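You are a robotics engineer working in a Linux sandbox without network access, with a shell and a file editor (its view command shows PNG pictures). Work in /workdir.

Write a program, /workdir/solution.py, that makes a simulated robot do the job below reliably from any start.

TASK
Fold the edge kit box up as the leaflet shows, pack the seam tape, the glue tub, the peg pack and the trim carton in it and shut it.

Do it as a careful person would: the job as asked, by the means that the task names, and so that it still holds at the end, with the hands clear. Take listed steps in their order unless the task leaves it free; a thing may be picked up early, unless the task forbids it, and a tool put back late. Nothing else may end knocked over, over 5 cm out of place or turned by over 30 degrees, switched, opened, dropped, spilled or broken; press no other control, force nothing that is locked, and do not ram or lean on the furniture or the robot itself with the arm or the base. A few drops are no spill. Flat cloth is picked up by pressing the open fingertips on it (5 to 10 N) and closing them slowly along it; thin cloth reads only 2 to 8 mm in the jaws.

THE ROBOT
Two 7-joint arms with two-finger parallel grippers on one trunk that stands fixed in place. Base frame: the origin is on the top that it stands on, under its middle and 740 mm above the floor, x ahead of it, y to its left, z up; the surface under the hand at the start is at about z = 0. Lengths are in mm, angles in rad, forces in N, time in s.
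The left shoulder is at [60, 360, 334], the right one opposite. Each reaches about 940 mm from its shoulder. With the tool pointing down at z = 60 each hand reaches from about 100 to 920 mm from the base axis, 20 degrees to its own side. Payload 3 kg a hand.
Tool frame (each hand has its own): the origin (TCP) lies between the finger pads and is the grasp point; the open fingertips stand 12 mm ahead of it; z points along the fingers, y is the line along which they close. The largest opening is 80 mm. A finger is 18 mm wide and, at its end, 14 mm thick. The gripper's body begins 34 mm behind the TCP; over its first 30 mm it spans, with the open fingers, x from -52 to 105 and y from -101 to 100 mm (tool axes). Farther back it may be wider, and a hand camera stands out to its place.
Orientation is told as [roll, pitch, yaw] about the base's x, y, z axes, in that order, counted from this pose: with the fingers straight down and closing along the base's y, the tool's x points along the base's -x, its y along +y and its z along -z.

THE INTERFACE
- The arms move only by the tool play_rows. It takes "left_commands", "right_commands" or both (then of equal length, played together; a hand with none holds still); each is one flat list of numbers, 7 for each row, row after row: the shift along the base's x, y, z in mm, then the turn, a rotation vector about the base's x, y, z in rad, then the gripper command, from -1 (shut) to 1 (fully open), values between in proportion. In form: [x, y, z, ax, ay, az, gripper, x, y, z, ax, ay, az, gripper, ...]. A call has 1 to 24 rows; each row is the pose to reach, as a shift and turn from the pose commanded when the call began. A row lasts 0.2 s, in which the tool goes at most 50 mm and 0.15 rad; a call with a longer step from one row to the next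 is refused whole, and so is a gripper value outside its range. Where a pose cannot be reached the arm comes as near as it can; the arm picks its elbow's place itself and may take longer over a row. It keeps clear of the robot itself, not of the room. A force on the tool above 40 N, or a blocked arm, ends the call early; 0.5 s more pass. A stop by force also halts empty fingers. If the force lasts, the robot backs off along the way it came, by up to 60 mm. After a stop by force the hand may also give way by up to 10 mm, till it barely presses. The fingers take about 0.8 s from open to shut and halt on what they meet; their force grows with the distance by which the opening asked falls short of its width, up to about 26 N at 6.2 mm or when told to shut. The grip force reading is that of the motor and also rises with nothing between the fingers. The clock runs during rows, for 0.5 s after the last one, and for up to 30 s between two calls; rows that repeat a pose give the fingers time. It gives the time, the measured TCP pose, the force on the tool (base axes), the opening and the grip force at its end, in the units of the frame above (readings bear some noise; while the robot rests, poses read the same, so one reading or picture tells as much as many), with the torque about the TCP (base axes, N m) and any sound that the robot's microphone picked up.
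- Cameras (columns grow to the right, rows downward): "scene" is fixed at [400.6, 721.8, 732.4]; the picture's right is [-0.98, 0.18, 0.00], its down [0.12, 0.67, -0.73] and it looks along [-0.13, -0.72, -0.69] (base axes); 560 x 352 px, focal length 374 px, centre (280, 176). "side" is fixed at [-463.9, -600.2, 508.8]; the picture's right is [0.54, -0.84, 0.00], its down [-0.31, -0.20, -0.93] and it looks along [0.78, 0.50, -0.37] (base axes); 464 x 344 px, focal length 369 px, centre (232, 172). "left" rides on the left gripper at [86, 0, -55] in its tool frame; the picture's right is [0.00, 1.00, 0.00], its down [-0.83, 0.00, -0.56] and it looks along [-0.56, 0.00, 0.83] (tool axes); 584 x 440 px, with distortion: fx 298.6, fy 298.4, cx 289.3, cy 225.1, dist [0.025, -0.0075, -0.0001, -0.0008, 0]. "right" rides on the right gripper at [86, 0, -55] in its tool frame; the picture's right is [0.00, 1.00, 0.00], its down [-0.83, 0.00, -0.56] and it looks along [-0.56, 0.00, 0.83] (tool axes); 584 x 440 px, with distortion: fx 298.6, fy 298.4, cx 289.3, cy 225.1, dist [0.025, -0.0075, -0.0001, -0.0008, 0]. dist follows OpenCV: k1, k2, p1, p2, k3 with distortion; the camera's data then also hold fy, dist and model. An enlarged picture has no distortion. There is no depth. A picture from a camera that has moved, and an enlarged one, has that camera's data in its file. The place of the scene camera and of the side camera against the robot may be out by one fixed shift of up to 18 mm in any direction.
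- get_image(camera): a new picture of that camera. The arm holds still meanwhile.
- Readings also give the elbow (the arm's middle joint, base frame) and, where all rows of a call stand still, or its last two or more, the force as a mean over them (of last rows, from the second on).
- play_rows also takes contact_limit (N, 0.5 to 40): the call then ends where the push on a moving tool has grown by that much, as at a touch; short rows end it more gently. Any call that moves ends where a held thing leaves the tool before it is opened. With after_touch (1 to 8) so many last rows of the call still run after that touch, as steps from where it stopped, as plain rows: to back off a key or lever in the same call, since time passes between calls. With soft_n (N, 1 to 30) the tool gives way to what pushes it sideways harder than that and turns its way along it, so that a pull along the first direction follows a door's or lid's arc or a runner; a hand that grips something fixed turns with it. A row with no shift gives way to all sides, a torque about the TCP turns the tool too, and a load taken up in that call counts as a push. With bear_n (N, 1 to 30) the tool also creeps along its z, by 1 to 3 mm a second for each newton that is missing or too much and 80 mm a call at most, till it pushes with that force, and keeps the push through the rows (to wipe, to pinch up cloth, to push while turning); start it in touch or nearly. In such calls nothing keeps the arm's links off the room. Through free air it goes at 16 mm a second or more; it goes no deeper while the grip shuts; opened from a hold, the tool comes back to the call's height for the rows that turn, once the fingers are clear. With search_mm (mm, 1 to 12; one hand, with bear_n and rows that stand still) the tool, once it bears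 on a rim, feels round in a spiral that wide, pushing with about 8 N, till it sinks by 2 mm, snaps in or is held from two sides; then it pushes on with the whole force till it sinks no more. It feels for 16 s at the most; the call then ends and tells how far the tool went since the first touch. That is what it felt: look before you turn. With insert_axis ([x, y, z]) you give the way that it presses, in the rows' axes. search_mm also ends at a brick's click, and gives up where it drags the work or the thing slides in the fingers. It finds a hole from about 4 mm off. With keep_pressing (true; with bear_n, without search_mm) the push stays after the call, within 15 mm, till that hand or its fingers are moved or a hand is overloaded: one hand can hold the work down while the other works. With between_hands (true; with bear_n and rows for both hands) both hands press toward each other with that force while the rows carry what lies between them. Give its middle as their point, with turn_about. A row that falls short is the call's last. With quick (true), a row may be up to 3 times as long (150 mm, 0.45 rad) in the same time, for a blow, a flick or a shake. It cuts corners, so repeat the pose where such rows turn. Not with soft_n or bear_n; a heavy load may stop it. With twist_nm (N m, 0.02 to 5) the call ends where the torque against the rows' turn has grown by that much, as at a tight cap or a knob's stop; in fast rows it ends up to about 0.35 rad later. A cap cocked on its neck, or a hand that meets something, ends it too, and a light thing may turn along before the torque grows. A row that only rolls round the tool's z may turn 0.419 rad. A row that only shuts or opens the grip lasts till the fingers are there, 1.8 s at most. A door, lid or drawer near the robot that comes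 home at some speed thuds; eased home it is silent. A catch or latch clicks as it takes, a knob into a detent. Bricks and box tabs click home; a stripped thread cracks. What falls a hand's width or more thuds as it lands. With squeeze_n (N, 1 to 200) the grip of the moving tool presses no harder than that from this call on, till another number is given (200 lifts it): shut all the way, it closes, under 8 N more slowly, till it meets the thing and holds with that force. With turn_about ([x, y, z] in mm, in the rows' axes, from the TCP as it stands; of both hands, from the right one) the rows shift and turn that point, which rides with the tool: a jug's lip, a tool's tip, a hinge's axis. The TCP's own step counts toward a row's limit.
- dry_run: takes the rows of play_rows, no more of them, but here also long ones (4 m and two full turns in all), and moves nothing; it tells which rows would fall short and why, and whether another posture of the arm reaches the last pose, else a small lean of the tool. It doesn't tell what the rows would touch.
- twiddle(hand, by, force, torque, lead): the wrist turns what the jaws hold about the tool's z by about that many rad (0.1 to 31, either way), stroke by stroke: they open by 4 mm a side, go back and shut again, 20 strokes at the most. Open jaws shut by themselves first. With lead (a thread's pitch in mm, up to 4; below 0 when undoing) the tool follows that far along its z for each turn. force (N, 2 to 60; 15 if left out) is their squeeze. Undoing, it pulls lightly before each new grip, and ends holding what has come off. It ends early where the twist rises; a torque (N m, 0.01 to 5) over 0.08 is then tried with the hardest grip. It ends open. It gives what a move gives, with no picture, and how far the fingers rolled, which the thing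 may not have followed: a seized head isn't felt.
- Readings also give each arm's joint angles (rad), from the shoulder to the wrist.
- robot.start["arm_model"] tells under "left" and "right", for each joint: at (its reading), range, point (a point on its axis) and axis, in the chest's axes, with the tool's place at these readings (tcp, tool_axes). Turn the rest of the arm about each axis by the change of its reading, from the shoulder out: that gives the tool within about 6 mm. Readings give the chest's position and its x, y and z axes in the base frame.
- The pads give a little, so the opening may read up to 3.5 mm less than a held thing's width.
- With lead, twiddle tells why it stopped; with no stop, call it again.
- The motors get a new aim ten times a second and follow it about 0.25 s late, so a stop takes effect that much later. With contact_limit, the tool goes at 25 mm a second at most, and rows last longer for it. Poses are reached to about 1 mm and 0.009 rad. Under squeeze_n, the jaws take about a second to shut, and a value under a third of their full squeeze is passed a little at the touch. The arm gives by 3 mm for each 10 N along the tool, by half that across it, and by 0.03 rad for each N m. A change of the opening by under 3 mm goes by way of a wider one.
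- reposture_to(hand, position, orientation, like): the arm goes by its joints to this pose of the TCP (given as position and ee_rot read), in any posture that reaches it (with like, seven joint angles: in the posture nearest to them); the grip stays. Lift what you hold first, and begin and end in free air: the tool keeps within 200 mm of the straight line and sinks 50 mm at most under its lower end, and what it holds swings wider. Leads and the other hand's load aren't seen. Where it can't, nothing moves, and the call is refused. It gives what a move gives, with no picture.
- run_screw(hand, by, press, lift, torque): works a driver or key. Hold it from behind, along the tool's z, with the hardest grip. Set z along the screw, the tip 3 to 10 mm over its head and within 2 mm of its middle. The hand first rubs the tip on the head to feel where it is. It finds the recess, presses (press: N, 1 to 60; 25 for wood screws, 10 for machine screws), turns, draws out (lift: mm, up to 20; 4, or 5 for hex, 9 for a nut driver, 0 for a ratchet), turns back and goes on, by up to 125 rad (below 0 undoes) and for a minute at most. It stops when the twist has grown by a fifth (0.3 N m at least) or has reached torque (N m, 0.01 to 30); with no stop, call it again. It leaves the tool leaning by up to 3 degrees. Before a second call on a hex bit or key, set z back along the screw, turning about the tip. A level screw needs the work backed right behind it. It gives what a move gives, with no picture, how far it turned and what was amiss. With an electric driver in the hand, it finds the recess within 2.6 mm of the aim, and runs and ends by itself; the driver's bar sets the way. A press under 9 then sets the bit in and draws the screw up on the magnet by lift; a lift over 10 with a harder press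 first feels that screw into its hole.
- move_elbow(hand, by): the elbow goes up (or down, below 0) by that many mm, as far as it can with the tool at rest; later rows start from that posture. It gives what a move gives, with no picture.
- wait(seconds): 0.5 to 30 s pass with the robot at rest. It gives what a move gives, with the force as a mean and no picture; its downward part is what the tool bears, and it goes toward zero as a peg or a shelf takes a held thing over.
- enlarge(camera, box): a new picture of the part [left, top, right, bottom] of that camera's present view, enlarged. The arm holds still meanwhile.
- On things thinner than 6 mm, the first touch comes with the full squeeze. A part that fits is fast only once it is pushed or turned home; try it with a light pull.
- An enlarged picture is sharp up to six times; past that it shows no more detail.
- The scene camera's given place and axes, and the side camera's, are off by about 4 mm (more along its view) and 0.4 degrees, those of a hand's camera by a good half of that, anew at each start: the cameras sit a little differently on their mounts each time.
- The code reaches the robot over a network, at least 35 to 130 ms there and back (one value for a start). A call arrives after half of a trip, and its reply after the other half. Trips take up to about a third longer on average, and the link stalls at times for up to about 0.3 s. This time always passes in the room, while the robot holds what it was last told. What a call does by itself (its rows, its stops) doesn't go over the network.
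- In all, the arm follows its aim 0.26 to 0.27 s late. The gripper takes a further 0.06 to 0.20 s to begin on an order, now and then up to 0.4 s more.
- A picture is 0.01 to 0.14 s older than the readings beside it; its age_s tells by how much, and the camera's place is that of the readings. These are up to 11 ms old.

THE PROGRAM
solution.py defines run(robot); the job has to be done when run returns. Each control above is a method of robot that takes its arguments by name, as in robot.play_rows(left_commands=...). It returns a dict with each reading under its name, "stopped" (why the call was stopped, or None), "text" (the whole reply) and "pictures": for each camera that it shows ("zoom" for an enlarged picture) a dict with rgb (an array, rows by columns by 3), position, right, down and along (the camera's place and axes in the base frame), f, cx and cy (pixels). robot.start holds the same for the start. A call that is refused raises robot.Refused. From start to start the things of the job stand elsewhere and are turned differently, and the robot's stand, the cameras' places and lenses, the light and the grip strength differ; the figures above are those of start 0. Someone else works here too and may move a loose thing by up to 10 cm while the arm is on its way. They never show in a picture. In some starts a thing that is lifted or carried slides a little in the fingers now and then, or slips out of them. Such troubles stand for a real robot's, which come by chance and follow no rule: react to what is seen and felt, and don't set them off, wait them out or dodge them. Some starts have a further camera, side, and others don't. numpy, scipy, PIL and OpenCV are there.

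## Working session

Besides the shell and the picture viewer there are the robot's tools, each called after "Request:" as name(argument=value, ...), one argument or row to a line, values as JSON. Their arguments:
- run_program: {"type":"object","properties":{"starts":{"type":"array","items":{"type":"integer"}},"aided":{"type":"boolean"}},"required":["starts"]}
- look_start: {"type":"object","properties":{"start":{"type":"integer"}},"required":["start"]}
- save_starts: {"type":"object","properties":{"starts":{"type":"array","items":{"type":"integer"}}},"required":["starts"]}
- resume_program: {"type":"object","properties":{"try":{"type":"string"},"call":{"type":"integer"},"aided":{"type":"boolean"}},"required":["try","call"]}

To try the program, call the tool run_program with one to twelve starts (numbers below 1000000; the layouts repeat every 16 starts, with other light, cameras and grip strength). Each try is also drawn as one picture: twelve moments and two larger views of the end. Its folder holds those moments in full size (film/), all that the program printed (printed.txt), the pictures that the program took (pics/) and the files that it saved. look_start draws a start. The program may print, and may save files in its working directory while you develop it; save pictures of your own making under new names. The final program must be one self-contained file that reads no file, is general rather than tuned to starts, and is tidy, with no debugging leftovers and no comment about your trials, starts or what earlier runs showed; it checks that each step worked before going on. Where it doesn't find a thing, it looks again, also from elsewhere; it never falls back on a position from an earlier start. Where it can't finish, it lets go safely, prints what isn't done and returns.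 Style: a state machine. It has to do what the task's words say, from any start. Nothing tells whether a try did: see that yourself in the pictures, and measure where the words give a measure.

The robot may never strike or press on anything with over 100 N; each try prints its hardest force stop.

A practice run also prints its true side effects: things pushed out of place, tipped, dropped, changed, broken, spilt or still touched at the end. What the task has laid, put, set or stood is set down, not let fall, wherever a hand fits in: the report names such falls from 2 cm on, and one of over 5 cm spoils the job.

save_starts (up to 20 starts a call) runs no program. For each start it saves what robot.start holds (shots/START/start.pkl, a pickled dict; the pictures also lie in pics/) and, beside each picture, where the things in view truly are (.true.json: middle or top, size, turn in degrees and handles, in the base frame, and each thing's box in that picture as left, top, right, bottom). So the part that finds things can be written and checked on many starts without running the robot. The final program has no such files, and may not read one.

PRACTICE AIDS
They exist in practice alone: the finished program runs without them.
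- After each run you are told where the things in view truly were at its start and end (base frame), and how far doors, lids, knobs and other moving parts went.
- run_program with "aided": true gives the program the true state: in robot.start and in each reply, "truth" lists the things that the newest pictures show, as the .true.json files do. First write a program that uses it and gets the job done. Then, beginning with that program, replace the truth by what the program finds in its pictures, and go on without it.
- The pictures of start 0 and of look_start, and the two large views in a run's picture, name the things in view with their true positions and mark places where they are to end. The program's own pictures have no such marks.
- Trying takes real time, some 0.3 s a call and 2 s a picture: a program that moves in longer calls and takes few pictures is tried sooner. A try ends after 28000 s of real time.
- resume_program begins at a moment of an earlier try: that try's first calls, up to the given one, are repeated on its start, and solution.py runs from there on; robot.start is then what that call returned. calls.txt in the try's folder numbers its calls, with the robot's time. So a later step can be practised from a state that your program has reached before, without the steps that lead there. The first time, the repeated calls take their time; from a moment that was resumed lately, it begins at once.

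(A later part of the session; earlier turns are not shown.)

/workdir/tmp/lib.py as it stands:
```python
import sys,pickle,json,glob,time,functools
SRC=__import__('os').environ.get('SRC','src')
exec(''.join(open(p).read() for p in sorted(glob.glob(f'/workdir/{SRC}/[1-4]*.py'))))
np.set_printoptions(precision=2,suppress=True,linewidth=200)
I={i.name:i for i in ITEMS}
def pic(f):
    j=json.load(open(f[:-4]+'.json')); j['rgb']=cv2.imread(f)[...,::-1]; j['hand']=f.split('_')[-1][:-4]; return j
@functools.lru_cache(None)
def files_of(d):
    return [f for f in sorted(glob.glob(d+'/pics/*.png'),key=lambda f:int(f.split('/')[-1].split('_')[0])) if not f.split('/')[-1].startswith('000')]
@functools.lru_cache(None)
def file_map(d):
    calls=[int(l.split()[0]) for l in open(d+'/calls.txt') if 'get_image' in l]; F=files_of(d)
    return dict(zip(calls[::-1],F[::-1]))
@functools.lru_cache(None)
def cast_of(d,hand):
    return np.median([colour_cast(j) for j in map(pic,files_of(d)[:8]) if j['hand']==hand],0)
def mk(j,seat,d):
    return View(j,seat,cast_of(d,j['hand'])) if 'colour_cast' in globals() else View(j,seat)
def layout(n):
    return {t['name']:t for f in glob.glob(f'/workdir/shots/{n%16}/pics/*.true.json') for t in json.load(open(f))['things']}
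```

View /workdir/tmp/m.png

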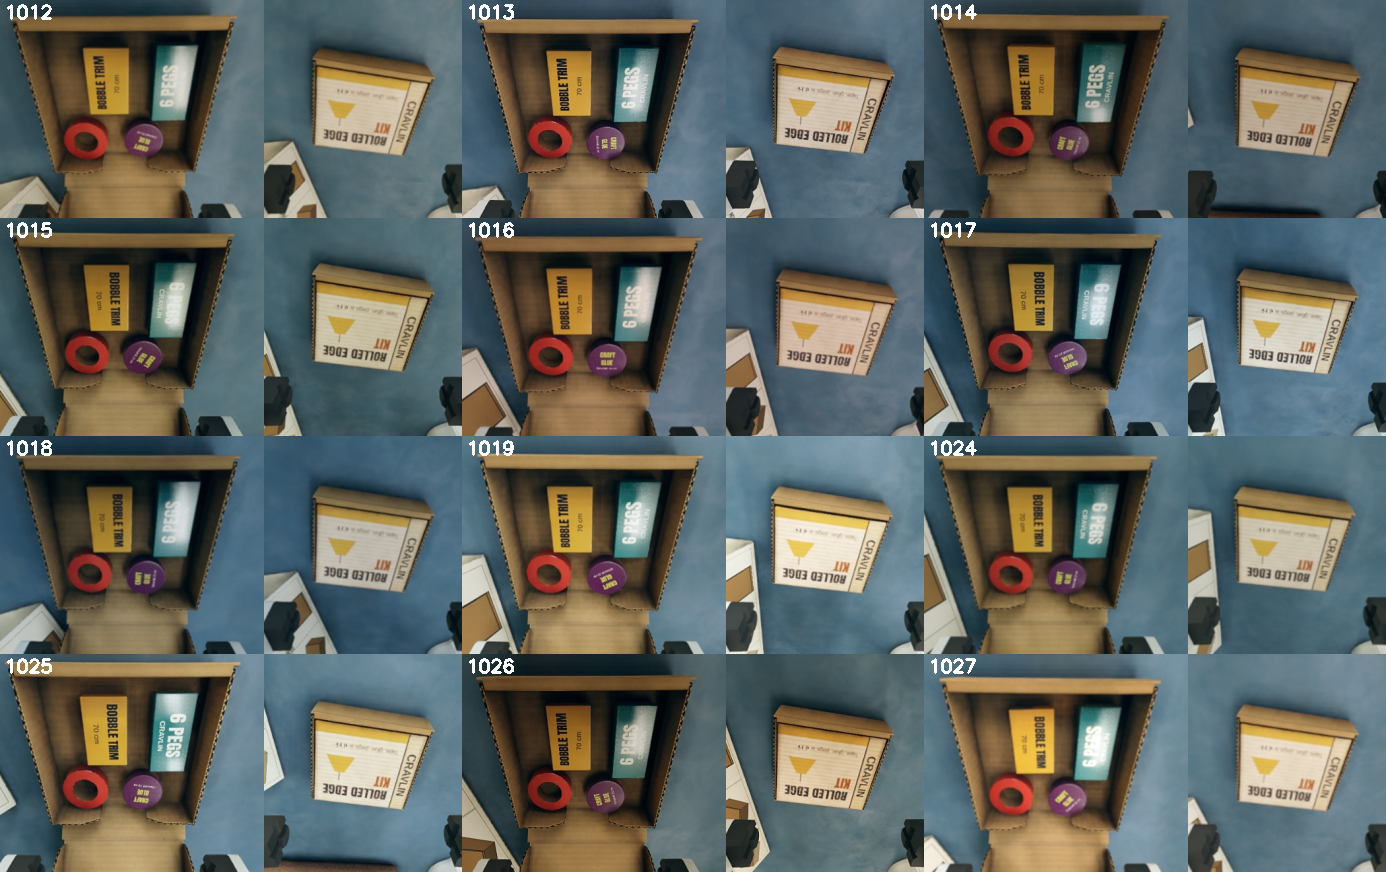

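```bash
cd /workdir && cat tmp/endsheet.py; ls runs/094_start1019 runs/094_start1019/film; ls runs/094_start1019/pics | tail -30; cat runs/094_start1019/printed.txt | tail -40
```

```text
import sys
exec(open('/workdir/tmp/lib.py').read())
tiles=[]
for d in sorted(glob.glob(f'/workdir/runs/{sys.argv[1]}_start*')):
    F=files_of(d)
    near=[f for f in F if f.endswith('right.png') and json.load(open(f[:-4]+'.json'))['position'][2]<275]
    a=cv2.imread(near[-1])[0:330,100:500]; b=cv2.imread([f for f in F if f.endswith('right.png')][-1])[60:390,130:430]
    t=cv2.resize(np.hstack([a,b]),None,fx=0.66,fy=0.66,interpolation=cv2.INTER_AREA); cv2.putText(t,d[-4:],(4,18),0,0.6,(255,255,255),2); tiles.append(t)
while len(tiles)%3: tiles.append(tiles[0]*0)
cv2.imwrite('/workdir/tmp/m.png',np.vstack([np.hstack(tiles[i:i+3]) for i in range(0,len(tiles),3)]))
runs/094_start1019:
calls.txt
film
film.png
pics
printed.txt
solution.py

runs/094_start1019/film:
00_0s.png
01_37s.png
02_83s.png
03_121s.png
04_175s.png
05_274s.png
06_382s.png
07_594s.png
08_696s.png
09_816s.png
10_1008s.png
11_1143s.png
577_right.json
577_right.png
579_left.json
579_left.png
580_right.json
580_right.png
584_left.json
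584_left.png
585_right.json
585_right.png
586_left.json
586_left.png
587_right.json
587_right.png
591_right.json
591_right.png
597_right.json
597_right.png
607_right.json
607_right.png
610_left.json
610_left.png
611_right.json
611_right.png
643_left.json
643_left.png
644_right.json
644_right.png
645_left.json
645_left.png
Could not pack the trim carton: a finger came down on something beside the trim carton.
The box is folded, packed and shut.
```

Request:
run_program(
  starts=[1020,1021,1022,1023,2044,2045,2046,2047,3001,3010,3019,3028],
  aided=false,
)

```text
start 1020: the program ran to its end; ended at 1259 s after 601 calls; force stops 0; side effects: none; picture: runs/095_start1020/film.png
truly, at the start (base frame, mm): edge kit box middle [260.0, 119.0, 2.0], turned 7.0 degrees; seam tape middle [296.0, -119.0, 10.0], turned 83.0 degrees; edge kit box inside top [260.0, 121.0, 3.0], turned 7.0 degrees; glue tub middle [201.0, -141.0, 12.0], turned -148.0 degrees; peg pack middle [296.0, -269.0, 11.0], turned 31.0 degrees; trim carton middle [390.0, -175.0, 10.0], turned -171.0 degrees; box leaflet middle [572.0, 102.0, 133.0], turned -87.0 degrees; fabric bolt middle [464.0, -430.0, 20.0], turned -89.0 degrees; edge kit box right front ear middle [383.0, 26.0, 2.0], turned to -0.0 degrees (shut 90.0, open 0.0); edge kit box right side middle [371.0, 132.0, 2.0], turned to 0.0 degrees (shut 90.0, open 0.0); edge kit box right back ear middle [358.0, 237.0, 2.0], turned to 0.0 degrees (shut 90.0, open 0.0); edge kit box front wall middle [273.0, 14.0, 2.0], turned to -0.0 degrees (shut 90.0, open 0.0); edge kit box wall top middle [276.0, -14.0, 2.0], turned to -0.0 degrees (shut 90.0, open 0.0); edge kit box inner wall middle [280.0, -41.0, 2.0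], turned to 0.0 degrees (shut 90.0, open 0.0); edge kit box right lid wing middle [336.0, 340.0, 2.0], turned to 0.0 degrees (shut 90.0, open 0.0); edge kit box back wall middle [248.0, 225.0, 2.0], turned to -0.0 degrees (shut 90.0, open 0.0)
truly, at the end (base frame, mm): edge kit box middle [314.0, -60.0, 2.0], turned -9.0 degrees; seam tape middle [367.0, -19.0, 13.0], turned 111.0 degrees; edge kit box inside top [314.0, -58.0, 3.0], turned -9.0 degrees; glue tub middle [294.0, -7.0, 15.0], turned -158.0 degrees; peg pack middle [260.0, -71.0, 14.0], turned 81.0 degrees; trim carton middle [328.0, -84.0, 13.0], turned -99.0 degrees; edge kit box wall top middle [302.0, -137.0, 51.0], turned to 89.9 degrees (shut 90.0, open 0.0); edge kit box front wall middle [301.0, -140.0, 26.0], turned to 89.4 degrees (shut 90.0, open 0.0); edge kit box inner wall middle [302.0, -133.0, 26.0], turned to 89.3 degrees (shut 90.0, open 0.0); edge kit box lid flap middle [303.0, -129.0, 26.0], turned to 85.6 degrees (shut 90.0, open 0.0); edge kit box right front ear middle [358.0, -146.0, 26.0], turned to 89.6 degrees (shut 90.0, open 0.0); edge kit box lid middle [315.0, -53.0, 48.0], turned to 94.1 degrees (shut 90.0, open 0.0); edge kit box left front ear middle [246.0, -129.0, 25.0], turned to 89.6 degrees (shut 90.0, open 0.0); edge kit box right lid wing middle [396.0, -68.0, 29.0], turned to 89.2 degrees (shut 90.0, open 0.0); edge kit box right side middle [399.0, -73.0, 26.0], turned to 89.9 degrees (shut 90.0, open 0.0); edge kit box left lid wing middle [233.0, -43.0, 29.0], turned to 89.6 degrees (shut 90.0, open 0.0)
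truly, parts that move: edge kit box right front ear turns from 90 (shut) to 0 (open) degrees: -0 at the start, -30.7 to 143.3 on the way, 89.6 at the end; edge kit box right side turns from 90 (shut) to 0 (open) degrees: 0 at the start, 0 to 147.5 on the way, 89.9 at the end; edge kit box right back ear turns from 90 (shut) to 0 (open) degrees: 0 at the start, -30.7 to 158.6 on the way, 91 at the end; edge kit box front wall turns from 90 (shut) to 0 (open) degrees: -0 at the start, -0 to 90.5 on the way, 89.4 at the end; edge kit box wall top turns from 90 (shut) to 0 (open) degrees: -0 at the start, -0 to 98.2 on the way, 89.9 at the end; edge kit box inner wall turns from 90 (shut) to 0 (open) degrees: 0 at the start, 0 to 108 on the way, 89.3 at the end; edge kit box right lid wing turns from 90 (shut) to 0 (open) degrees: 0 at the start, 0 to 153.2 on the way, 89.2 at the end; edge kit box back wall turns from 90 (shut) to 0 (open) degrees: -0 at the start, -0.4 to 90.5 on the way, 87.5 at the end
Could not clear the table: the peg pack is not between the fingers.
The box is folded, packed and shut.

start 1021: the program ran to its end; ended at 1171 s after 599 calls; force stops 0; side effects: none; picture: runs/095_start1021/film.png
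truly, at the start (base frame, mm): edge kit box middle [248.0, 110.0, 2.0], turned -3.0 degrees; seam tape middle [357.0, -331.0, 10.0], turned -104.0 degrees; edge kit box inside top [248.0, 111.0, 3.0], turned -3.0 degrees; glue tub middle [120.0, -241.0, 12.0], turned 35.0 degrees; peg pack middle [468.0, -205.0, 11.0], turned 139.0 degrees; trim carton middle [295.0, -225.0, 10.0], turned -98.0 degrees; box leaflet middle [577.0, 152.0, 133.0], turned -91.0 degrees; fabric bolt middle [464.0, -480.0, 20.0], turned -89.0 degrees; edge kit box right front ear middle [353.0, -4.0, 2.0], turned to -0.0 degrees (shut 90.0, open 0.0); edge kit box right side middle [359.0, 104.0, 2.0], turned to 0.0 degrees (shut 90.0, open 0.0); edge kit box wall top middle [241.0, -24.0, 2.0], turned to -0.0 degrees (shut 90.0, open 0.0); edge kit box inner wall middle [239.0, -52.0, 2.0], turned to 0.0 degrees (shut 90.0, open 0.0); edge kit box front wall middle [242.0, 4.0, 2.0], turned to -0.0 degrees (shut 90.0, open 0.0); edge kit box right back ear middle [364.0, 209.0, 2.0], turned to 0.0 degrees (shut 90.0, open 0.0)
truly, at the end (base frame, mm): edge kit box middle [316.0, -62.0, 2.0], turned -9.0 degrees; seam tape middle [373.0, -25.0, 13.0], turned -129.0 degrees; edge kit box inside top [317.0, -60.0, 3.0], turned -9.0 degrees; peg pack middle [264.0, -74.0, 14.0], turned 82.0 degrees; trim carton middle [331.0, -87.0, 13.0], turned -99.0 degrees; edge kit box wall top middle [304.0, -140.0, 51.0], turned to 90.2 degrees (shut 90.0, open 0.0); edge kit box front wall middle [303.0, -143.0, 26.0], turned to 89.4 degrees (shut 90.0, open 0.0); edge kit box inner wall middle [305.0, -136.0, 26.0], turned to 89.0 degrees (shut 90.0, open 0.0); edge kit box lid flap middle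 [305.0, -131.0, 24.0], turned to 84.8 degrees (shut 90.0, open 0.0); edge kit box right front ear middle [361.0, -149.0, 26.0], turned to 89.6 degrees (shut 90.0, open 0.0); edge kit box lid middle [318.0, -55.0, 47.0], turned to 94.9 degrees (shut 90.0, open 0.0); edge kit box left front ear middle [248.0, -130.0, 25.0], turned to 89.6 degrees (shut 90.0, open 0.0); edge kit box right lid wing middle [398.0, -70.0, 28.0], turned to 89.6 degrees (shut 90.0, open 0.0); edge kit box right side middle [402.0, -76.0, 26.0], turned to 89.7 degrees (shut 90.0, open 0.0); edge kit box left lid wing middle [236.0, -44.0, 28.0], turned to 90.4 degrees (shut 90.0, open 0.0); edge kit box left side middle [232.0, -48.0, 26.0], turned to 91.4 degrees (shut 90.0, open 0.0)
truly, parts that move: edge kit box right front ear turns from 90 (shut) to 0 (open) degrees: -0 at the start, -38.9 to 141.5 on the way, 89.6 at the end; edge kit box right side turns from 90 (shut) to 0 (open) degrees: 0 at the start, 0 to 149.4 on the way, 89.7 at the end; edge kit box wall top turns from 90 (shut) to 0 (open) degrees: -0 at the start, -0 to 97.3 on the way, 90.2 at the end; edge kit box inner wall turns from 90 (shut) to 0 (open) degrees: 0 at the start, 0 to 109.1 on the way, 89 at the end; edge kit box front wall turns from 90 (shut) to 0 (open) degrees: -0 at the start, -0 to 90.5 on the way, 89.4 at the end; edge kit box right back ear turns from 90 (shut) to 0 (open) degrees: 0 at the start, -38.8 to 160.4 on the way, 91.9 at the end; edge kit box back wall turns from 90 (shut) to 0 (open) degrees: -0 at the start, -0.5 to 90.5 on the way, 87.6 at the end; edge kit box right lid wing turns from 90 (shut) to 0 (open) degrees: 0 at the start, 0 to 156.4 on the way, 89.6 at the end
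Could not clear the table: the peg pack is not between the fingers.
The box is folded, packed and shut.

start 1022: the program ran to its end; ended at 1266 s after 646 calls; force stops 0; side effects: none; picture: runs/095_start1022/film.png
truly, at the start (base frame, mm): edge kit box middle [241.0, 88.0, 2.0], turned 13.0 degrees; seam tape middle [176.0, -234.0, 10.0], turned -162.0 degrees; edge kit box inside top [241.0, 89.0, 3.0], turned 13.0 degrees; glue tub middle [141.0, -135.0, 12.0], turned 59.0 degrees; peg pack middle [297.0, -173.0, 11.0], turned -134.0 degrees; trim carton middle [427.0, -149.0, 10.0], turned 99.0 degrees; box leaflet middle [572.0, 236.0, 133.0], turned -95.0 degrees; fabric bolt middle [464.0, -380.0, 20.0], turned -89.0 degrees; edge kit box right front ear middle [374.0, 8.0, 2.0], turned to -0.0 degrees (shut 90.0, open 0.0); edge kit box right side middle [350.0, 113.0, 2.0], turned to 0.0 degrees (shut 90.0, open 0.0); edge kit box right back ear middle [326.0, 216.0, 2.0], turned to 0.0 degrees (shut 90.0, open 0.0); edge kit box front wall middle [265.0, -16.0, 2.0], turned to -0.0 degrees (shut 90.0, open 0.0); edge kit box wall top middle [272.0, -43.0, 2.0], turned to -0.0 degrees (shut 90.0, open 0.0); edge kit box inner wall middle [278.0, -70.0, 2.0], turned to 0.0 degrees (shut 90.0, open 0.0); edge kit box right lid wing middle [292.0, 315.0, 2.0], turned to 0.0 degrees (shut 90.0, open 0.0); edge kit box back wall middle [217.0, 191.0, 2.0], turned to -0.0 degrees (shut 90.0, open 0.0)
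truly, at the end (base frame, mm): edge kit box middle [316.0, -65.0, 2.0], turned -9.0 degrees; seam tape middle [370.0, -25.0, 13.0], turned -160.0 degrees; edge kit box inside top [316.0, -63.0, 3.0], turned -9.0 degrees; glue tub middle [299.0, -13.0, 15.0], turned 61.0 degrees; peg pack middle [262.0, -77.0, 14.0], turned -99.0 degrees; trim carton middle [330.0, -91.0, 13.0], turned 81.0 degrees; edge kit box wall top middle [303.0, -142.0, 51.0], turned to 89.5 degrees (shut 90.0, open 0.0); edge kit box front wall middle [302.0, -146.0, 26.0], turned to 89.4 degrees (shut 90.0, open 0.0); edge kit box inner wall middle [304.0, -139.0, 26.0], turned to 89.7 degrees (shut 90.0, open 0.0); edge kit box lid flap middle [304.0, -134.0, 25.0], turned to 85.3 degrees (shut 90.0, open 0.0); edge kit box right front ear middle [360.0, -152.0, 26.0], turned to 89.6 degrees (shut 90.0, open 0.0); edge kit box lid middle [317.0, -58.0, 48.0], turned to 94.4 degrees (shut 90.0, open 0.0); edge kit box left front ear middle [246.0, -133.0, 26.0], turned to 89.6 degrees (shut 90.0, open 0.0); edge kit box right lid wing middle [397.0, -74.0, 29.0], turned to 89.9 degrees (shut 90.0, open 0.0); edge kit box right side middle [401.0, -79.0, 26.0], turned to 89.8 degrees (shut 90.0, open 0.0); edge kit box left side middle [230.0, -51.0, 26.0], turned to 89.6 degrees (shut 90.0, open 0.0)
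truly, parts that move: edge kit box right front ear turns from 90 (shut) to 0 (open) degrees: -0 at the start, -30.9 to 139.1 on the way, 89.6 at the end; edge kit box right side turns from 90 (shut) to 0 (open) degrees: 0 at the start, 0 to 147.5 on the way, 89.8 at the end; edge kit box right back ear turns from 90 (shut) to 0 (open) degrees: 0 at the start, -30.8 to 157.7 on the way, 90.2 at the end; edge kit box front wall turns from 90 (shut) to 0 (open) degrees: -0 at the start, -0 to 90.5 on the way, 89.4 at the end; edge kit box wall top turns from 90 (shut) to 0 (open) degrees: -0 at the start, -0 to 97.5 on the way, 89.5 at the end; edge kit box inner wall turns from 90 (shut) to 0 (open) degrees: 0 at the start, 0 to 108.1 on the way, 89.7 at the end; edge kit box right lid wing turns from 90 (shut) to 0 (open) degrees: 0 at the start, 0 to 155.3 on the way, 89.9 at the end; edge kit box back wall turns from 90 (shut) to 0 (open) degrees: -0 at the start, -0.6 to 90.5 on the way, 87.5 at the end
Could not clear the table: the seam tape is not between the fingers.
Could not pack the trim carton: stopped in row 12 (right hand): the held thing left the tool; the commanded pose is now the measured one.
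The box is folded, packed and shut.

start 1023: the program ran to its end; ended at 1222 s after 628 calls; force stops 0; side effects: none; picture: runs/095_start1023/film.png
truly, at the start (base frame, mm): edge kit box middle [322.0, 178.0, 2.0], turned 14.0 degrees; seam tape middle [213.0, -56.0, 10.0], turned -52.0 degrees; edge kit box inside top [322.0, 179.0, 3.0], turned 14.0 degrees; glue tub middle [260.0, -336.0, 12.0], turned -139.0 degrees; peg pack middle [398.0, -298.0, 11.0], turned 68.0 degrees; trim carton middle [288.0, -187.0, 10.0], turned -101.0 degrees; box leaflet middle [597.0, 165.0, 133.0], turned -92.0 degrees; fabric bolt middle [464.0, -480.0, 20.0], turned -89.0 degrees; edge kit box right front ear middle [457.0, 101.0, 2.0], turned to -0.0 degrees (shut 90.0, open 0.0); edge kit box right side middle [430.0, 205.0, 2.0], turned to 0.0 degrees (shut 90.0, open 0.0); edge kit box front wall middle [349.0, 75.0, 2.0], turned to -0.0 degrees (shut 90.0, open 0.0); edge kit box wall top middle [356.0, 48.0, 2.0], turned to -0.0 degrees (shut 90.0, open 0.0); edge kit box inner wall middle [363.0, 21.0, 2.0], turned to 0.0 degrees (shut 90.0, open 0.0); edge kit box right back ear middle [404.0, 308.0, 2.0], turned to 0.0 degrees (shut 90.0, open 0.0); edge kit box back wall middle [296.0, 281.0, 2.0], turned to -0.0 degrees (shut 90.0, open 0.0)
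truly, at the end (base frame, mm): edge kit box middle [317.0, -62.0, 2.0], turned -10.0 degrees; seam tape middle [373.0, -27.0, 13.0], turned -71.0 degrees; edge kit box inside top [317.0, -60.0, 3.0], turned -10.0 degrees; glue tub middle [302.0, -13.0, 15.0], turned -149.0 degrees; peg pack middle [262.0, -72.0, 14.0], turned 79.0 degrees; trim carton middle [331.0, -87.0, 13.0], turned -100.0 degrees; edge kit box wall top middle [303.0, -139.0, 51.0], turned to 89.4 degrees (shut 90.0, open 0.0); edge kit box front wall middle [302.0, -142.0, 26.0], turned to 89.4 degrees (shut 90.0, open 0.0); edge kit box inner wall middle [303.0, -135.0, 26.0], turned to 89.8 degrees (shut 90.0, open 0.0); edge kit box lid flap middle [304.0, -131.0, 24.0], turned to 85.0 degrees (shut 90.0, open 0.0); edge kit box right front ear middle [359.0, -149.0, 26.0], turned to 89.6 degrees (shut 90.0, open 0.0); edge kit box lid middle [318.0, -55.0, 47.0], turned to 94.7 degrees (shut 90.0, open 0.0); edge kit box left front ear middle [246.0, -129.0, 26.0], turned to 89.6 degrees (shut 90.0, open 0.0); edge kit box right lid wing middle [398.0, -72.0, 28.0], turned to 89.9 degrees (shut 90.0, open 0.0); edge kit box right side middle [402.0, -78.0, 26.0], turned to 89.6 degrees (shut 90.0, open 0.0); edge kit box left lid wing middle [237.0, -42.0, 28.0], turned to 90.5 degrees (shut 90.0, open 0.0)
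truly, parts that move: edge kit box right front ear turns from 90 (shut) to 0 (open) degrees: -0 at the start, -40.3 to 138.9 on the way, 89.6 at the end; edge kit box right side turns from 90 (shut) to 0 (open) degrees: 0 at the start, 0 to 149.7 on the way, 89.6 at the end; edge kit box front wall turns from 90 (shut) to 0 (open) degrees: -0 at the start, -0 to 90.5 on the way, 89.4 at the end; edge kit box wall top turns from 90 (shut) to 0 (open) degrees: -0 at the start, -0 to 97.5 on the way, 89.4 at the end; edge kit box inner wall turns from 90 (shut) to 0 (open) degrees: 0 at the start, 0 to 109 on the way, 89.8 at the end; edge kit box right back ear turns from 90 (shut) to 0 (open) degrees: 0 at the start, -40.3 to 159.7 on the way, 89.3 at the end; edge kit box back wall turns from 90 (shut) to 0 (open) degrees: -0 at the start, -0.5 to 90.5 on the way, 87.6 at the end; edge kit box left side turns from 90 (shut) to 0 (open) degrees: 0 at the start, 0 to 147.8 on the way, 90 at the end
Could not pack the peg pack: stopped in row 13 (right hand): the held thing left the tool; the commanded pose is now the measured one.
The box is folded, packed and shut.

start 2044: the program ran to its end; ended at 1190 s after 575 calls; force stops 0; side effects: none; picture: runs/095_start2044/film.png
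truly, at the start (base frame, mm): edge kit box middle [260.0, 119.0, 2.0], turned 7.0 degrees; seam tape middle [296.0, -119.0, 10.0], turned 83.0 degrees; edge kit box inside top [260.0, 121.0, 3.0], turned 7.0 degrees; glue tub middle [201.0, -141.0, 12.0], turned -148.0 degrees; peg pack middle [296.0, -269.0, 11.0], turned 31.0 degrees; trim carton middle [390.0, -175.0, 10.0], turned -171.0 degrees; box leaflet middle [572.0, 102.0, 133.0], turned -87.0 degrees; fabric bolt middle [464.0, -430.0, 20.0], turned -89.0 degrees; edge kit box right front ear middle [383.0, 26.0, 2.0], turned to -0.0 degrees (shut 90.0, open 0.0); edge kit box right side middle [371.0, 132.0, 2.0], turned to 0.0 degrees (shut 90.0, open 0.0); edge kit box right back ear middle [358.0, 237.0, 2.0], turned to 0.0 degrees (shut 90.0, open 0.0)
truly, at the end (base frame, mm): edge kit box middle [315.0, -63.0, 2.0], turned -9.0 degrees; seam tape middle [370.0, -22.0, 13.0], turned 81.0 degrees; edge kit box inside top [315.0, -61.0, 3.0], turned -9.0 degrees; glue tub middle [299.0, -11.0, 15.0], turned -158.0 degrees; peg pack middle [261.0, -75.0, 14.0], turned 81.0 degrees; trim carton middle [327.0, -88.0, 13.0], turned -100.0 degrees; edge kit box wall top middle [302.0, -141.0, 51.0], turned to 90.2 degrees (shut 90.0, open 0.0); edge kit box front wall middle [301.0, -144.0, 26.0], turned to 89.4 degrees (shut 90.0, open 0.0); edge kit box inner wall middle [302.0, -137.0, 26.0], turned to 89.0 degrees (shut 90.0, open 0.0); edge kit box lid flap middle [303.0, -132.0, 26.0], turned to 85.8 degrees (shut 90.0, open 0.0); edge kit box right front ear middle [358.0, -150.0, 26.0], turned to 89.6 degrees (shut 90.0, open 0.0); edge kit box lid middle [316.0, -56.0, 49.0], turned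 to 94.0 degrees (shut 90.0, open 0.0); edge kit box left front ear middle [246.0, -131.0, 25.0], turned to 89.6 degrees (shut 90.0, open 0.0); edge kit box right lid wing middle [396.0, -72.0, 30.0], turned to 89.7 degrees (shut 90.0, open 0.0); edge kit box right side middle [400.0, -77.0, 26.0], turned to 89.8 degrees (shut 90.0, open 0.0); edge kit box left lid wing middle [235.0, -45.0, 30.0], turned to 90.2 degrees (shut 90.0, open 0.0)
truly, parts that move: edge kit box right front ear turns from 90 (shut) to 0 (open) degrees: -0 at the start, -35.2 to 142.8 on the way, 89.6 at the end; edge kit box right side turns from 90 (shut) to 0 (open) degrees: 0 at the start, 0 to 148.5 on the way, 89.8 at the end; edge kit box right back ear turns from 90 (shut) to 0 (open) degrees: 0 at the start, -35.2 to 156 on the way, 89.3 at the end; edge kit box back wall turns from 90 (shut) to 0 (open) degrees: -0 at the start, -0.4 to 90.5 on the way, 87.5 at the end; edge kit box front wall turns from 90 (shut) to 0 (open) degrees: -0 at the start, -0 to 90.5 on the way, 89.4 at the end; edge kit box right lid wing turns from 90 (shut) to 0 (open) degrees: 0 at the start, 0 to 155 on the way, 89.7 at the end; edge kit box wall top turns from 90 (shut) to 0 (open) degrees: -0 at the start, -0 to 98.3 on the way, 90.2 at the end; edge kit box inner wall turns from 90 (shut) to 0 (open) degrees: 0 at the start, 0 to 107.3 on the way, 89 at the end
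The box is folded, packed and shut.

start 2045: the program ran to its end; ended at 1255 s after 660 calls; force stops 0; side effects: none; picture: runs/095_start2045/film.png
truly, at the start (base frame, mm): edge kit box middle [248.0, 110.0, 2.0], turned -3.0 degrees; seam tape middle [357.0, -331.0, 10.0], turned -104.0 degrees; edge kit box inside top [248.0, 111.0, 3.0], turned -3.0 degrees; glue tub middle [120.0, -241.0, 12.0], turned 35.0 degrees; peg pack middle [468.0, -205.0, 11.0], turned 139.0 degrees; trim carton middle [295.0, -225.0, 10.0], turned -98.0 degrees; box leaflet middle [577.0, 152.0, 133.0], turned -91.0 degrees; fabric bolt middle [464.0, -480.0, 20.0], turned -89.0 degrees; edge kit box right front ear middle [353.0, -4.0, 2.0], turned to -0.0 degrees (shut 90.0, open 0.0); edge kit box right side middle [359.0, 104.0, 2.0], turned to 0.0 degrees (shut 90.0, open 0.0); edge kit box right back ear middle [364.0, 209.0, 2.0], turned to 0.0 degrees (shut 90.0, open 0.0); edge kit box front wall middle [242.0, 4.0, 2.0], turned to -0.0 degrees (shut 90.0, open 0.0); edge kit box wall top middle [241.0, -24.0, 2.0], turned to -0.0 degrees (shut 90.0, open 0.0); edge kit box inner wall middle [239.0, -52.0, 2.0], turned to 0.0 degrees (shut 90.0, open 0.0)
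truly, at the end (base frame, mm): edge kit box middle [316.0, -61.0, 2.0], turned -9.0 degrees; seam tape middle [372.0, -22.0, 13.0], turned -111.0 degrees; edge kit box inside top [316.0, -59.0, 3.0], turned -9.0 degrees; glue tub middle [301.0, -9.0, 15.0], turned 26.0 degrees; peg pack middle [263.0, -75.0, 14.0], turned 81.0 degrees; trim carton middle [332.0, -87.0, 13.0], turned -97.0 degrees; edge kit box wall top middle [304.0, -138.0, 51.0], turned to 89.9 degrees (shut 90.0, open 0.0); edge kit box front wall middle [304.0, -142.0, 26.0], turned to 89.4 degrees (shut 90.0, open 0.0); edge kit box inner wall middle [305.0, -135.0, 26.0], turned to 89.2 degrees (shut 90.0, open 0.0); edge kit box lid flap middle [305.0, -130.0, 27.0], turned to 85.9 degrees (shut 90.0, open 0.0); edge kit box right front ear middle [361.0, -147.0, 26.0], turned to 89.6 degrees (shut 90.0, open 0.0); edge kit box lid middle [317.0, -54.0, 49.0], turned to 93.8 degrees (shut 90.0, open 0.0); edge kit box left front ear middle [248.0, -130.0, 25.0], turned to 89.6 degrees (shut 90.0, open 0.0); edge kit box right lid wing middle [398.0, -69.0, 30.0], turned to 90.1 degrees (shut 90.0, open 0.0); edge kit box right side middle [401.0, -74.0, 26.0], turned to 89.7 degrees (shut 90.0, open 0.0); edge kit box left lid wing middle [236.0, -44.0, 30.0], turned to 91.1 degrees (shut 90.0, open 0.0)
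truly, parts that move: edge kit box right front ear turns from 90 (shut) to 0 (open) degrees: -0 at the start, -28.2 to 142.6 on the way, 89.6 at the end; edge kit box right side turns from 90 (shut) to 0 (open) degrees: 0 at the start, 0 to 146.9 on the way, 89.7 at the end; edge kit box right back ear turns from 90 (shut) to 0 (open) degrees: 0 at the start, -28.2 to 156.5 on the way, 90 at the end; edge kit box front wall turns from 90 (shut) to 0 (open) degrees: -0 at the start, -0 to 90.5 on the way, 89.4 at the end; edge kit box wall top turns from 90 (shut) to 0 (open) degrees: -0 at the start, -0 to 97.3 on the way, 89.9 at the end; edge kit box inner wall turns from 90 (shut) to 0 (open) degrees: 0 at the start, 0 to 108.8 on the way, 89.2 at the end; edge kit box back wall turns from 90 (shut) to 0 (open) degrees: -0 at the start, -0.5 to 90.5 on the way, 87.5 at the end; edge kit box right lid wing turns from 90 (shut) to 0 (open) degrees: 0 at the start, 0 to 156.2 on the way, 90.1 at the end
Could not clear the table: a pose is out of reach.
Could not clear the table: a finger came down on something beside the glue tub.
The box is folded, packed and shut.

start 2046: the program ran to its end; ended at 1236 s after 618 calls; force stops 0; side effects: none; picture: runs/095_start2046/film.png
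truly, at the start (base frame, mm): edge kit box middle [241.0, 88.0, 2.0], turned 13.0 degrees; seam tape middle [176.0, -234.0, 10.0], turned -162.0 degrees; edge kit box inside top [241.0, 89.0, 3.0], turned 13.0 degrees; glue tub middle [141.0, -135.0, 12.0], turned 59.0 degrees; peg pack middle [297.0, -173.0, 11.0], turned -134.0 degrees; trim carton middle [427.0, -149.0, 10.0], turned 99.0 degrees; box leaflet middle [572.0, 236.0, 133.0], turned -95.0 degrees; fabric bolt middle [464.0, -380.0, 20.0], turned -89.0 degrees; edge kit box right front ear middle [374.0, 8.0, 2.0], turned to -0.0 degrees (shut 90.0, open 0.0); edge kit box right side middle [350.0, 113.0, 2.0], turned to 0.0 degrees (shut 90.0, open 0.0); edge kit box right back ear middle [326.0, 216.0, 2.0], turned to 0.0 degrees (shut 90.0, open 0.0); edge kit box front wall middle [265.0, -16.0, 2.0], turned to -0.0 degrees (shut 90.0, open 0.0); edge kit box wall top middle [272.0, -43.0, 2.0], turned to -0.0 degrees (shut 90.0, open 0.0); edge kit box inner wall middle [278.0, -70.0, 2.0], turned to 0.0 degrees (shut 90.0, open 0.0)
truly, at the end (base frame, mm): edge kit box middle [314.0, -64.0, 2.0], turned -9.0 degrees; seam tape middle [368.0, -26.0, 13.0], turned -160.0 degrees; edge kit box inside top [314.0, -62.0, 3.0], turned -9.0 degrees; glue tub middle [297.0, -11.0, 15.0], turned 53.0 degrees; peg pack middle [260.0, -77.0, 14.0], turned -99.0 degrees; trim carton middle [328.0, -89.0, 13.0], turned 81.0 degrees; edge kit box wall top middle [301.0, -141.0, 51.0], turned to 90.0 degrees (shut 90.0, open 0.0); edge kit box front wall middle [301.0, -145.0, 26.0], turned to 89.4 degrees (shut 90.0, open 0.0); edge kit box inner wall middle [302.0, -138.0, 26.0], turned to 89.1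 degrees (shut 90.0, open 0.0); edge kit box lid flap middle [303.0, -133.0, 26.0], turned to 85.7 degrees (shut 90.0, open 0.0); edge kit box right front ear middle [358.0, -150.0, 26.0], turned to 89.6 degrees (shut 90.0, open 0.0); edge kit box lid middle [315.0, -57.0, 48.0], turned to 94.0 degrees (shut 90.0, open 0.0); edge kit box left front ear middle [245.0, -132.0, 26.0], turned to 89.6 degrees (shut 90.0, open 0.0); edge kit box right lid wing middle [396.0, -73.0, 29.0], turned to 89.6 degrees (shut 90.0, open 0.0); edge kit box right side middle [400.0, -78.0, 26.0], turned to 89.6 degrees (shut 90.0, open 0.0); edge kit box left lid wing middle [234.0, -46.0, 29.0], turned to 91.4 degrees (shut 90.0, open 0.0)
truly, parts that move: edge kit box right front ear turns from 90 (shut) to 0 (open) degrees: -0 at the start, -27.9 to 143.1 on the way, 89.6 at the end; edge kit box right side turns from 90 (shut) to 0 (open) degrees: 0 at the start, 0 to 146.8 on the way, 89.6 at the end; edge kit box right back ear turns from 90 (shut) to 0 (open) degrees: 0 at the start, -27.9 to 158.2 on the way, 90.5 at the end; edge kit box front wall turns from 90 (shut) to 0 (open) degrees: -0 at the start, -0 to 90.5 on the way, 89.4 at the end; edge kit box wall top turns from 90 (shut) to 0 (open) degrees: -0 at the start, -0 to 97.5 on the way, 90 at the end; edge kit box inner wall turns from 90 (shut) to 0 (open) degrees: 0 at the start, 0 to 106.6 on the way, 89.1 at the end; edge kit box back wall turns from 90 (shut) to 0 (open) degrees: -0 at the start, -0.4 to 90.5 on the way, 87.5 at the end; edge kit box right lid wing turns from 90 (shut) to 0 (open) degrees: 0 at the start, 0 to 156.4 on the way, 89.6 at the end
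Could not clear the table: the seam tape is not between the fingers.
The box is folded, packed and shut.

start 2047: the program ran to its end; ended at 1223 s after 600 calls; force stops 0; side effects: none; picture: runs/095_start2047/film.png
truly, at the start (base frame, mm): edge kit box middle [322.0, 178.0, 2.0], turned 14.0 degrees; seam tape middle [213.0, -56.0, 10.0], turned -52.0 degrees; edge kit box inside top [322.0, 179.0, 3.0], turned 14.0 degrees; glue tub middle [260.0, -336.0, 12.0], turned -139.0 degrees; peg pack middle [398.0, -298.0, 11.0], turned 68.0 degrees; trim carton middle [288.0, -187.0, 10.0], turned -101.0 degrees; box leaflet middle [597.0, 165.0, 133.0], turned -92.0 degrees; edge kit box right front ear middle [457.0, 101.0, 2.0], turned to -0.0 degrees (shut 90.0, open 0.0); edge kit box right side middle [430.0, 205.0, 2.0], turned to 0.0 degrees (shut 90.0, open 0.0); edge kit box wall top middle [356.0, 48.0, 2.0], turned to -0.0 degrees (shut 90.0, open 0.0); edge kit box inner wall middle [363.0, 21.0, 2.0], turned to 0.0 degrees (shut 90.0, open 0.0); edge kit box front wall middle [349.0, 75.0, 2.0], turned to -0.0 degrees (shut 90.0, open 0.0); fabric bolt middle [464.0, -480.0, 20.0], turned -89.0 degrees; edge kit box right back ear middle [404.0, 308.0, 2.0], turned to 0.0 degrees (shut 90.0, open 0.0); edge kit box left front ear middle [242.0, 46.0, 2.0], turned to -0.0 degrees (shut 90.0, open 0.0); edge kit box back wall middle [296.0, 281.0, 2.0], turned to -0.0 degrees (shut 90.0, open 0.0)
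truly, at the end (base frame, mm): edge kit box middle [313.0, -64.0, 2.0], turned -9.0 degrees; seam tape middle [367.0, -26.0, 13.0], turned -69.0 degrees; edge kit box inside top [313.0, -63.0, 3.0], turned -9.0 degrees; glue tub middle [296.0, -12.0, 15.0], turned -148.0 degrees; peg pack middle [259.0, -75.0, 14.0], turned 80.0 degrees; trim carton middle [326.0, -89.0, 13.0], turned -98.0 degrees; edge kit box wall top middle [300.0, -142.0, 51.0], turned to 90.2 degrees (shut 90.0, open 0.0); edge kit box front wall middle [300.0, -145.0, 26.0], turned to 89.4 degrees (shut 90.0, open 0.0); edge kit box inner wall middle [301.0, -138.0, 26.0], turned to 88.9 degrees (shut 90.0, open 0.0); edge kit box lid flap middle [302.0, -134.0, 25.0], turned to 85.3 degrees (shut 90.0, open 0.0); edge kit box right front ear middle [357.0, -151.0, 26.0], turned to 89.6 degrees (shut 90.0, open 0.0); edge kit box lid middle [314.0, -57.0, 48.0], turned to 94.4 degrees (shut 90.0, open 0.0); edge kit box left front ear middle [244.0, -133.0, 26.0], turned to 89.6 degrees (shut 90.0, open 0.0); edge kit box right lid wing middle [395.0, -73.0, 29.0], turned to 89.4 degrees (shut 90.0, open 0.0); edge kit box right side middle [399.0, -78.0, 26.0], turned to 89.8 degrees (shut 90.0, open 0.0); edge kit box left lid wing middle [233.0, -47.0, 29.0], turned to 90.6 degrees (shut 90.0, open 0.0)
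truly, parts that move: edge kit box right front ear turns from 90 (shut) to 0 (open) degrees: -0 at the start, -30.3 to 141 on the way, 89.6 at the end; edge kit box right side turns from 90 (shut) to 0 (open) degrees: 0 at the start, 0 to 147.4 on the way, 89.8 at the end; edge kit box wall top turns from 90 (shut) to 0 (open) degrees: -0 at the start, -0 to 97.5 on the way, 90.2 at the end; edge kit box inner wall turns from 90 (shut) to 0 (open) degrees: 0 at the start, 0 to 107.2 on the way, 88.9 at the end; edge kit box front wall turns from 90 (shut) to 0 (open) degrees: -0 at the start, -0 to 90.5 on the way, 89.4 at the end; edge kit box right back ear turns from 90 (shut) to 0 (open) degrees: 0 at the start, -30.2 to 158 on the way, 90.5 at the end; edge kit box left front ear turns from 90 (shut) to 0 (open) degrees: -0 at the start, -35.9 to 143.2 on the way, 89.6 at the end; edge kit box back wall turns from 90 (shut) to 0 (open) degrees: -0 at the start, -0.3 to 90.5 on the way, 87.5 at the end
Could not clear the table: the glue tub is not between the fingers.
The box is folded, packed and shut.

start 3001: the program ran to its end; ended at 1201 s after 574 calls; force stops 0; side effects: none; picture: runs/095_start3001/film.png
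truly, at the start (base frame, mm): edge kit box middle [355.0, 158.0, 2.0], turned -9.0 degrees; seam tape middle [393.0, -189.0, 10.0], turned 35.0 degrees; edge kit box inside top [355.0, 160.0, 3.0], turned -9.0 degrees; glue tub middle [332.0, -286.0, 12.0], turned 26.0 degrees; peg pack middle [301.0, -153.0, 11.0], turned 79.0 degrees; trim carton middle [148.0, -3.0, 10.0], turned 108.0 degrees; box leaflet middle [594.0, 137.0, 133.0], turned -96.0 degrees; edge kit box right back ear middle [481.0, 246.0, 2.0], turned to 0.0 degrees (shut 90.0, open 0.0); edge kit box right side middle [465.0, 141.0, 2.0], turned to 0.0 degrees (shut 90.0, open 0.0); fabric bolt middle [464.0, -430.0, 20.0], turned -89.0 degrees; edge kit box right lid wing middle [487.0, 351.0, 2.0], turned to 0.0 degrees (shut 90.0, open 0.0); edge kit box back wall middle [371.0, 263.0, 2.0], turned to -0.0 degrees (shut 90.0, open 0.0); edge kit box lid middle [386.0, 363.0, 2.0], turned to 0.0 degrees (shut 90.0, open 0.0); edge kit box right front ear middle [449.0, 35.0, 2.0], turned to -0.0 degrees (shut 90.0, open 0.0); edge kit box front wall middle [339.0, 53.0, 2.0], turned to -0.0 degrees (shut 90.0, open 0.0); edge kit box left back ear middle [261.0, 279.0, 2.0], turned to 0.0 degrees (shut 90.0, open 0.0)
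truly, at the end (base frame, mm): edge kit box middle [316.0, -63.0, 2.0], turned -9.0 degrees; seam tape middle [371.0, -26.0, 13.0], turned 22.0 degrees; edge kit box inside top [316.0, -61.0, 3.0], turned -9.0 degrees; glue tub middle [300.0, -10.0, 15.0], turned 18.0 degrees; peg pack middle [262.0, -74.0, 14.0], turned 81.0 degrees; trim carton middle [330.0, -86.0, 13.0], turned 81.0 degrees; edge kit box wall top middle [304.0, -140.0, 51.0], turned to 89.5 degrees (shut 90.0, open 0.0); edge kit box front wall middle [304.0, -144.0, 26.0], turned to 89.4 degrees (shut 90.0, open 0.0); edge kit box inner wall middle [305.0, -137.0, 26.0], turned to 89.7 degrees (shut 90.0, open 0.0); edge kit box lid flap middle [306.0, -132.0, 25.0], turned to 85.3 degrees (shut 90.0, open 0.0); edge kit box right front ear middle [361.0, -149.0, 26.0], turned to 89.6 degrees (shut 90.0, open 0.0); edge kit box lid middle [317.0, -56.0, 48.0], turned to 94.4 degrees (shut 90.0, open 0.0); edge kit box left front ear middle [248.0, -132.0, 25.0], turned to 89.6 degrees (shut 90.0, open 0.0); edge kit box right lid wing middle [398.0, -71.0, 29.0], turned to 89.7 degrees (shut 90.0, open 0.0); edge kit box right side middle [402.0, -76.0, 26.0], turned to 89.6 degrees (shut 90.0, open 0.0); edge kit box left lid wing middle [236.0, -46.0, 29.0], turned to 89.6 degrees (shut 90.0, open 0.0)
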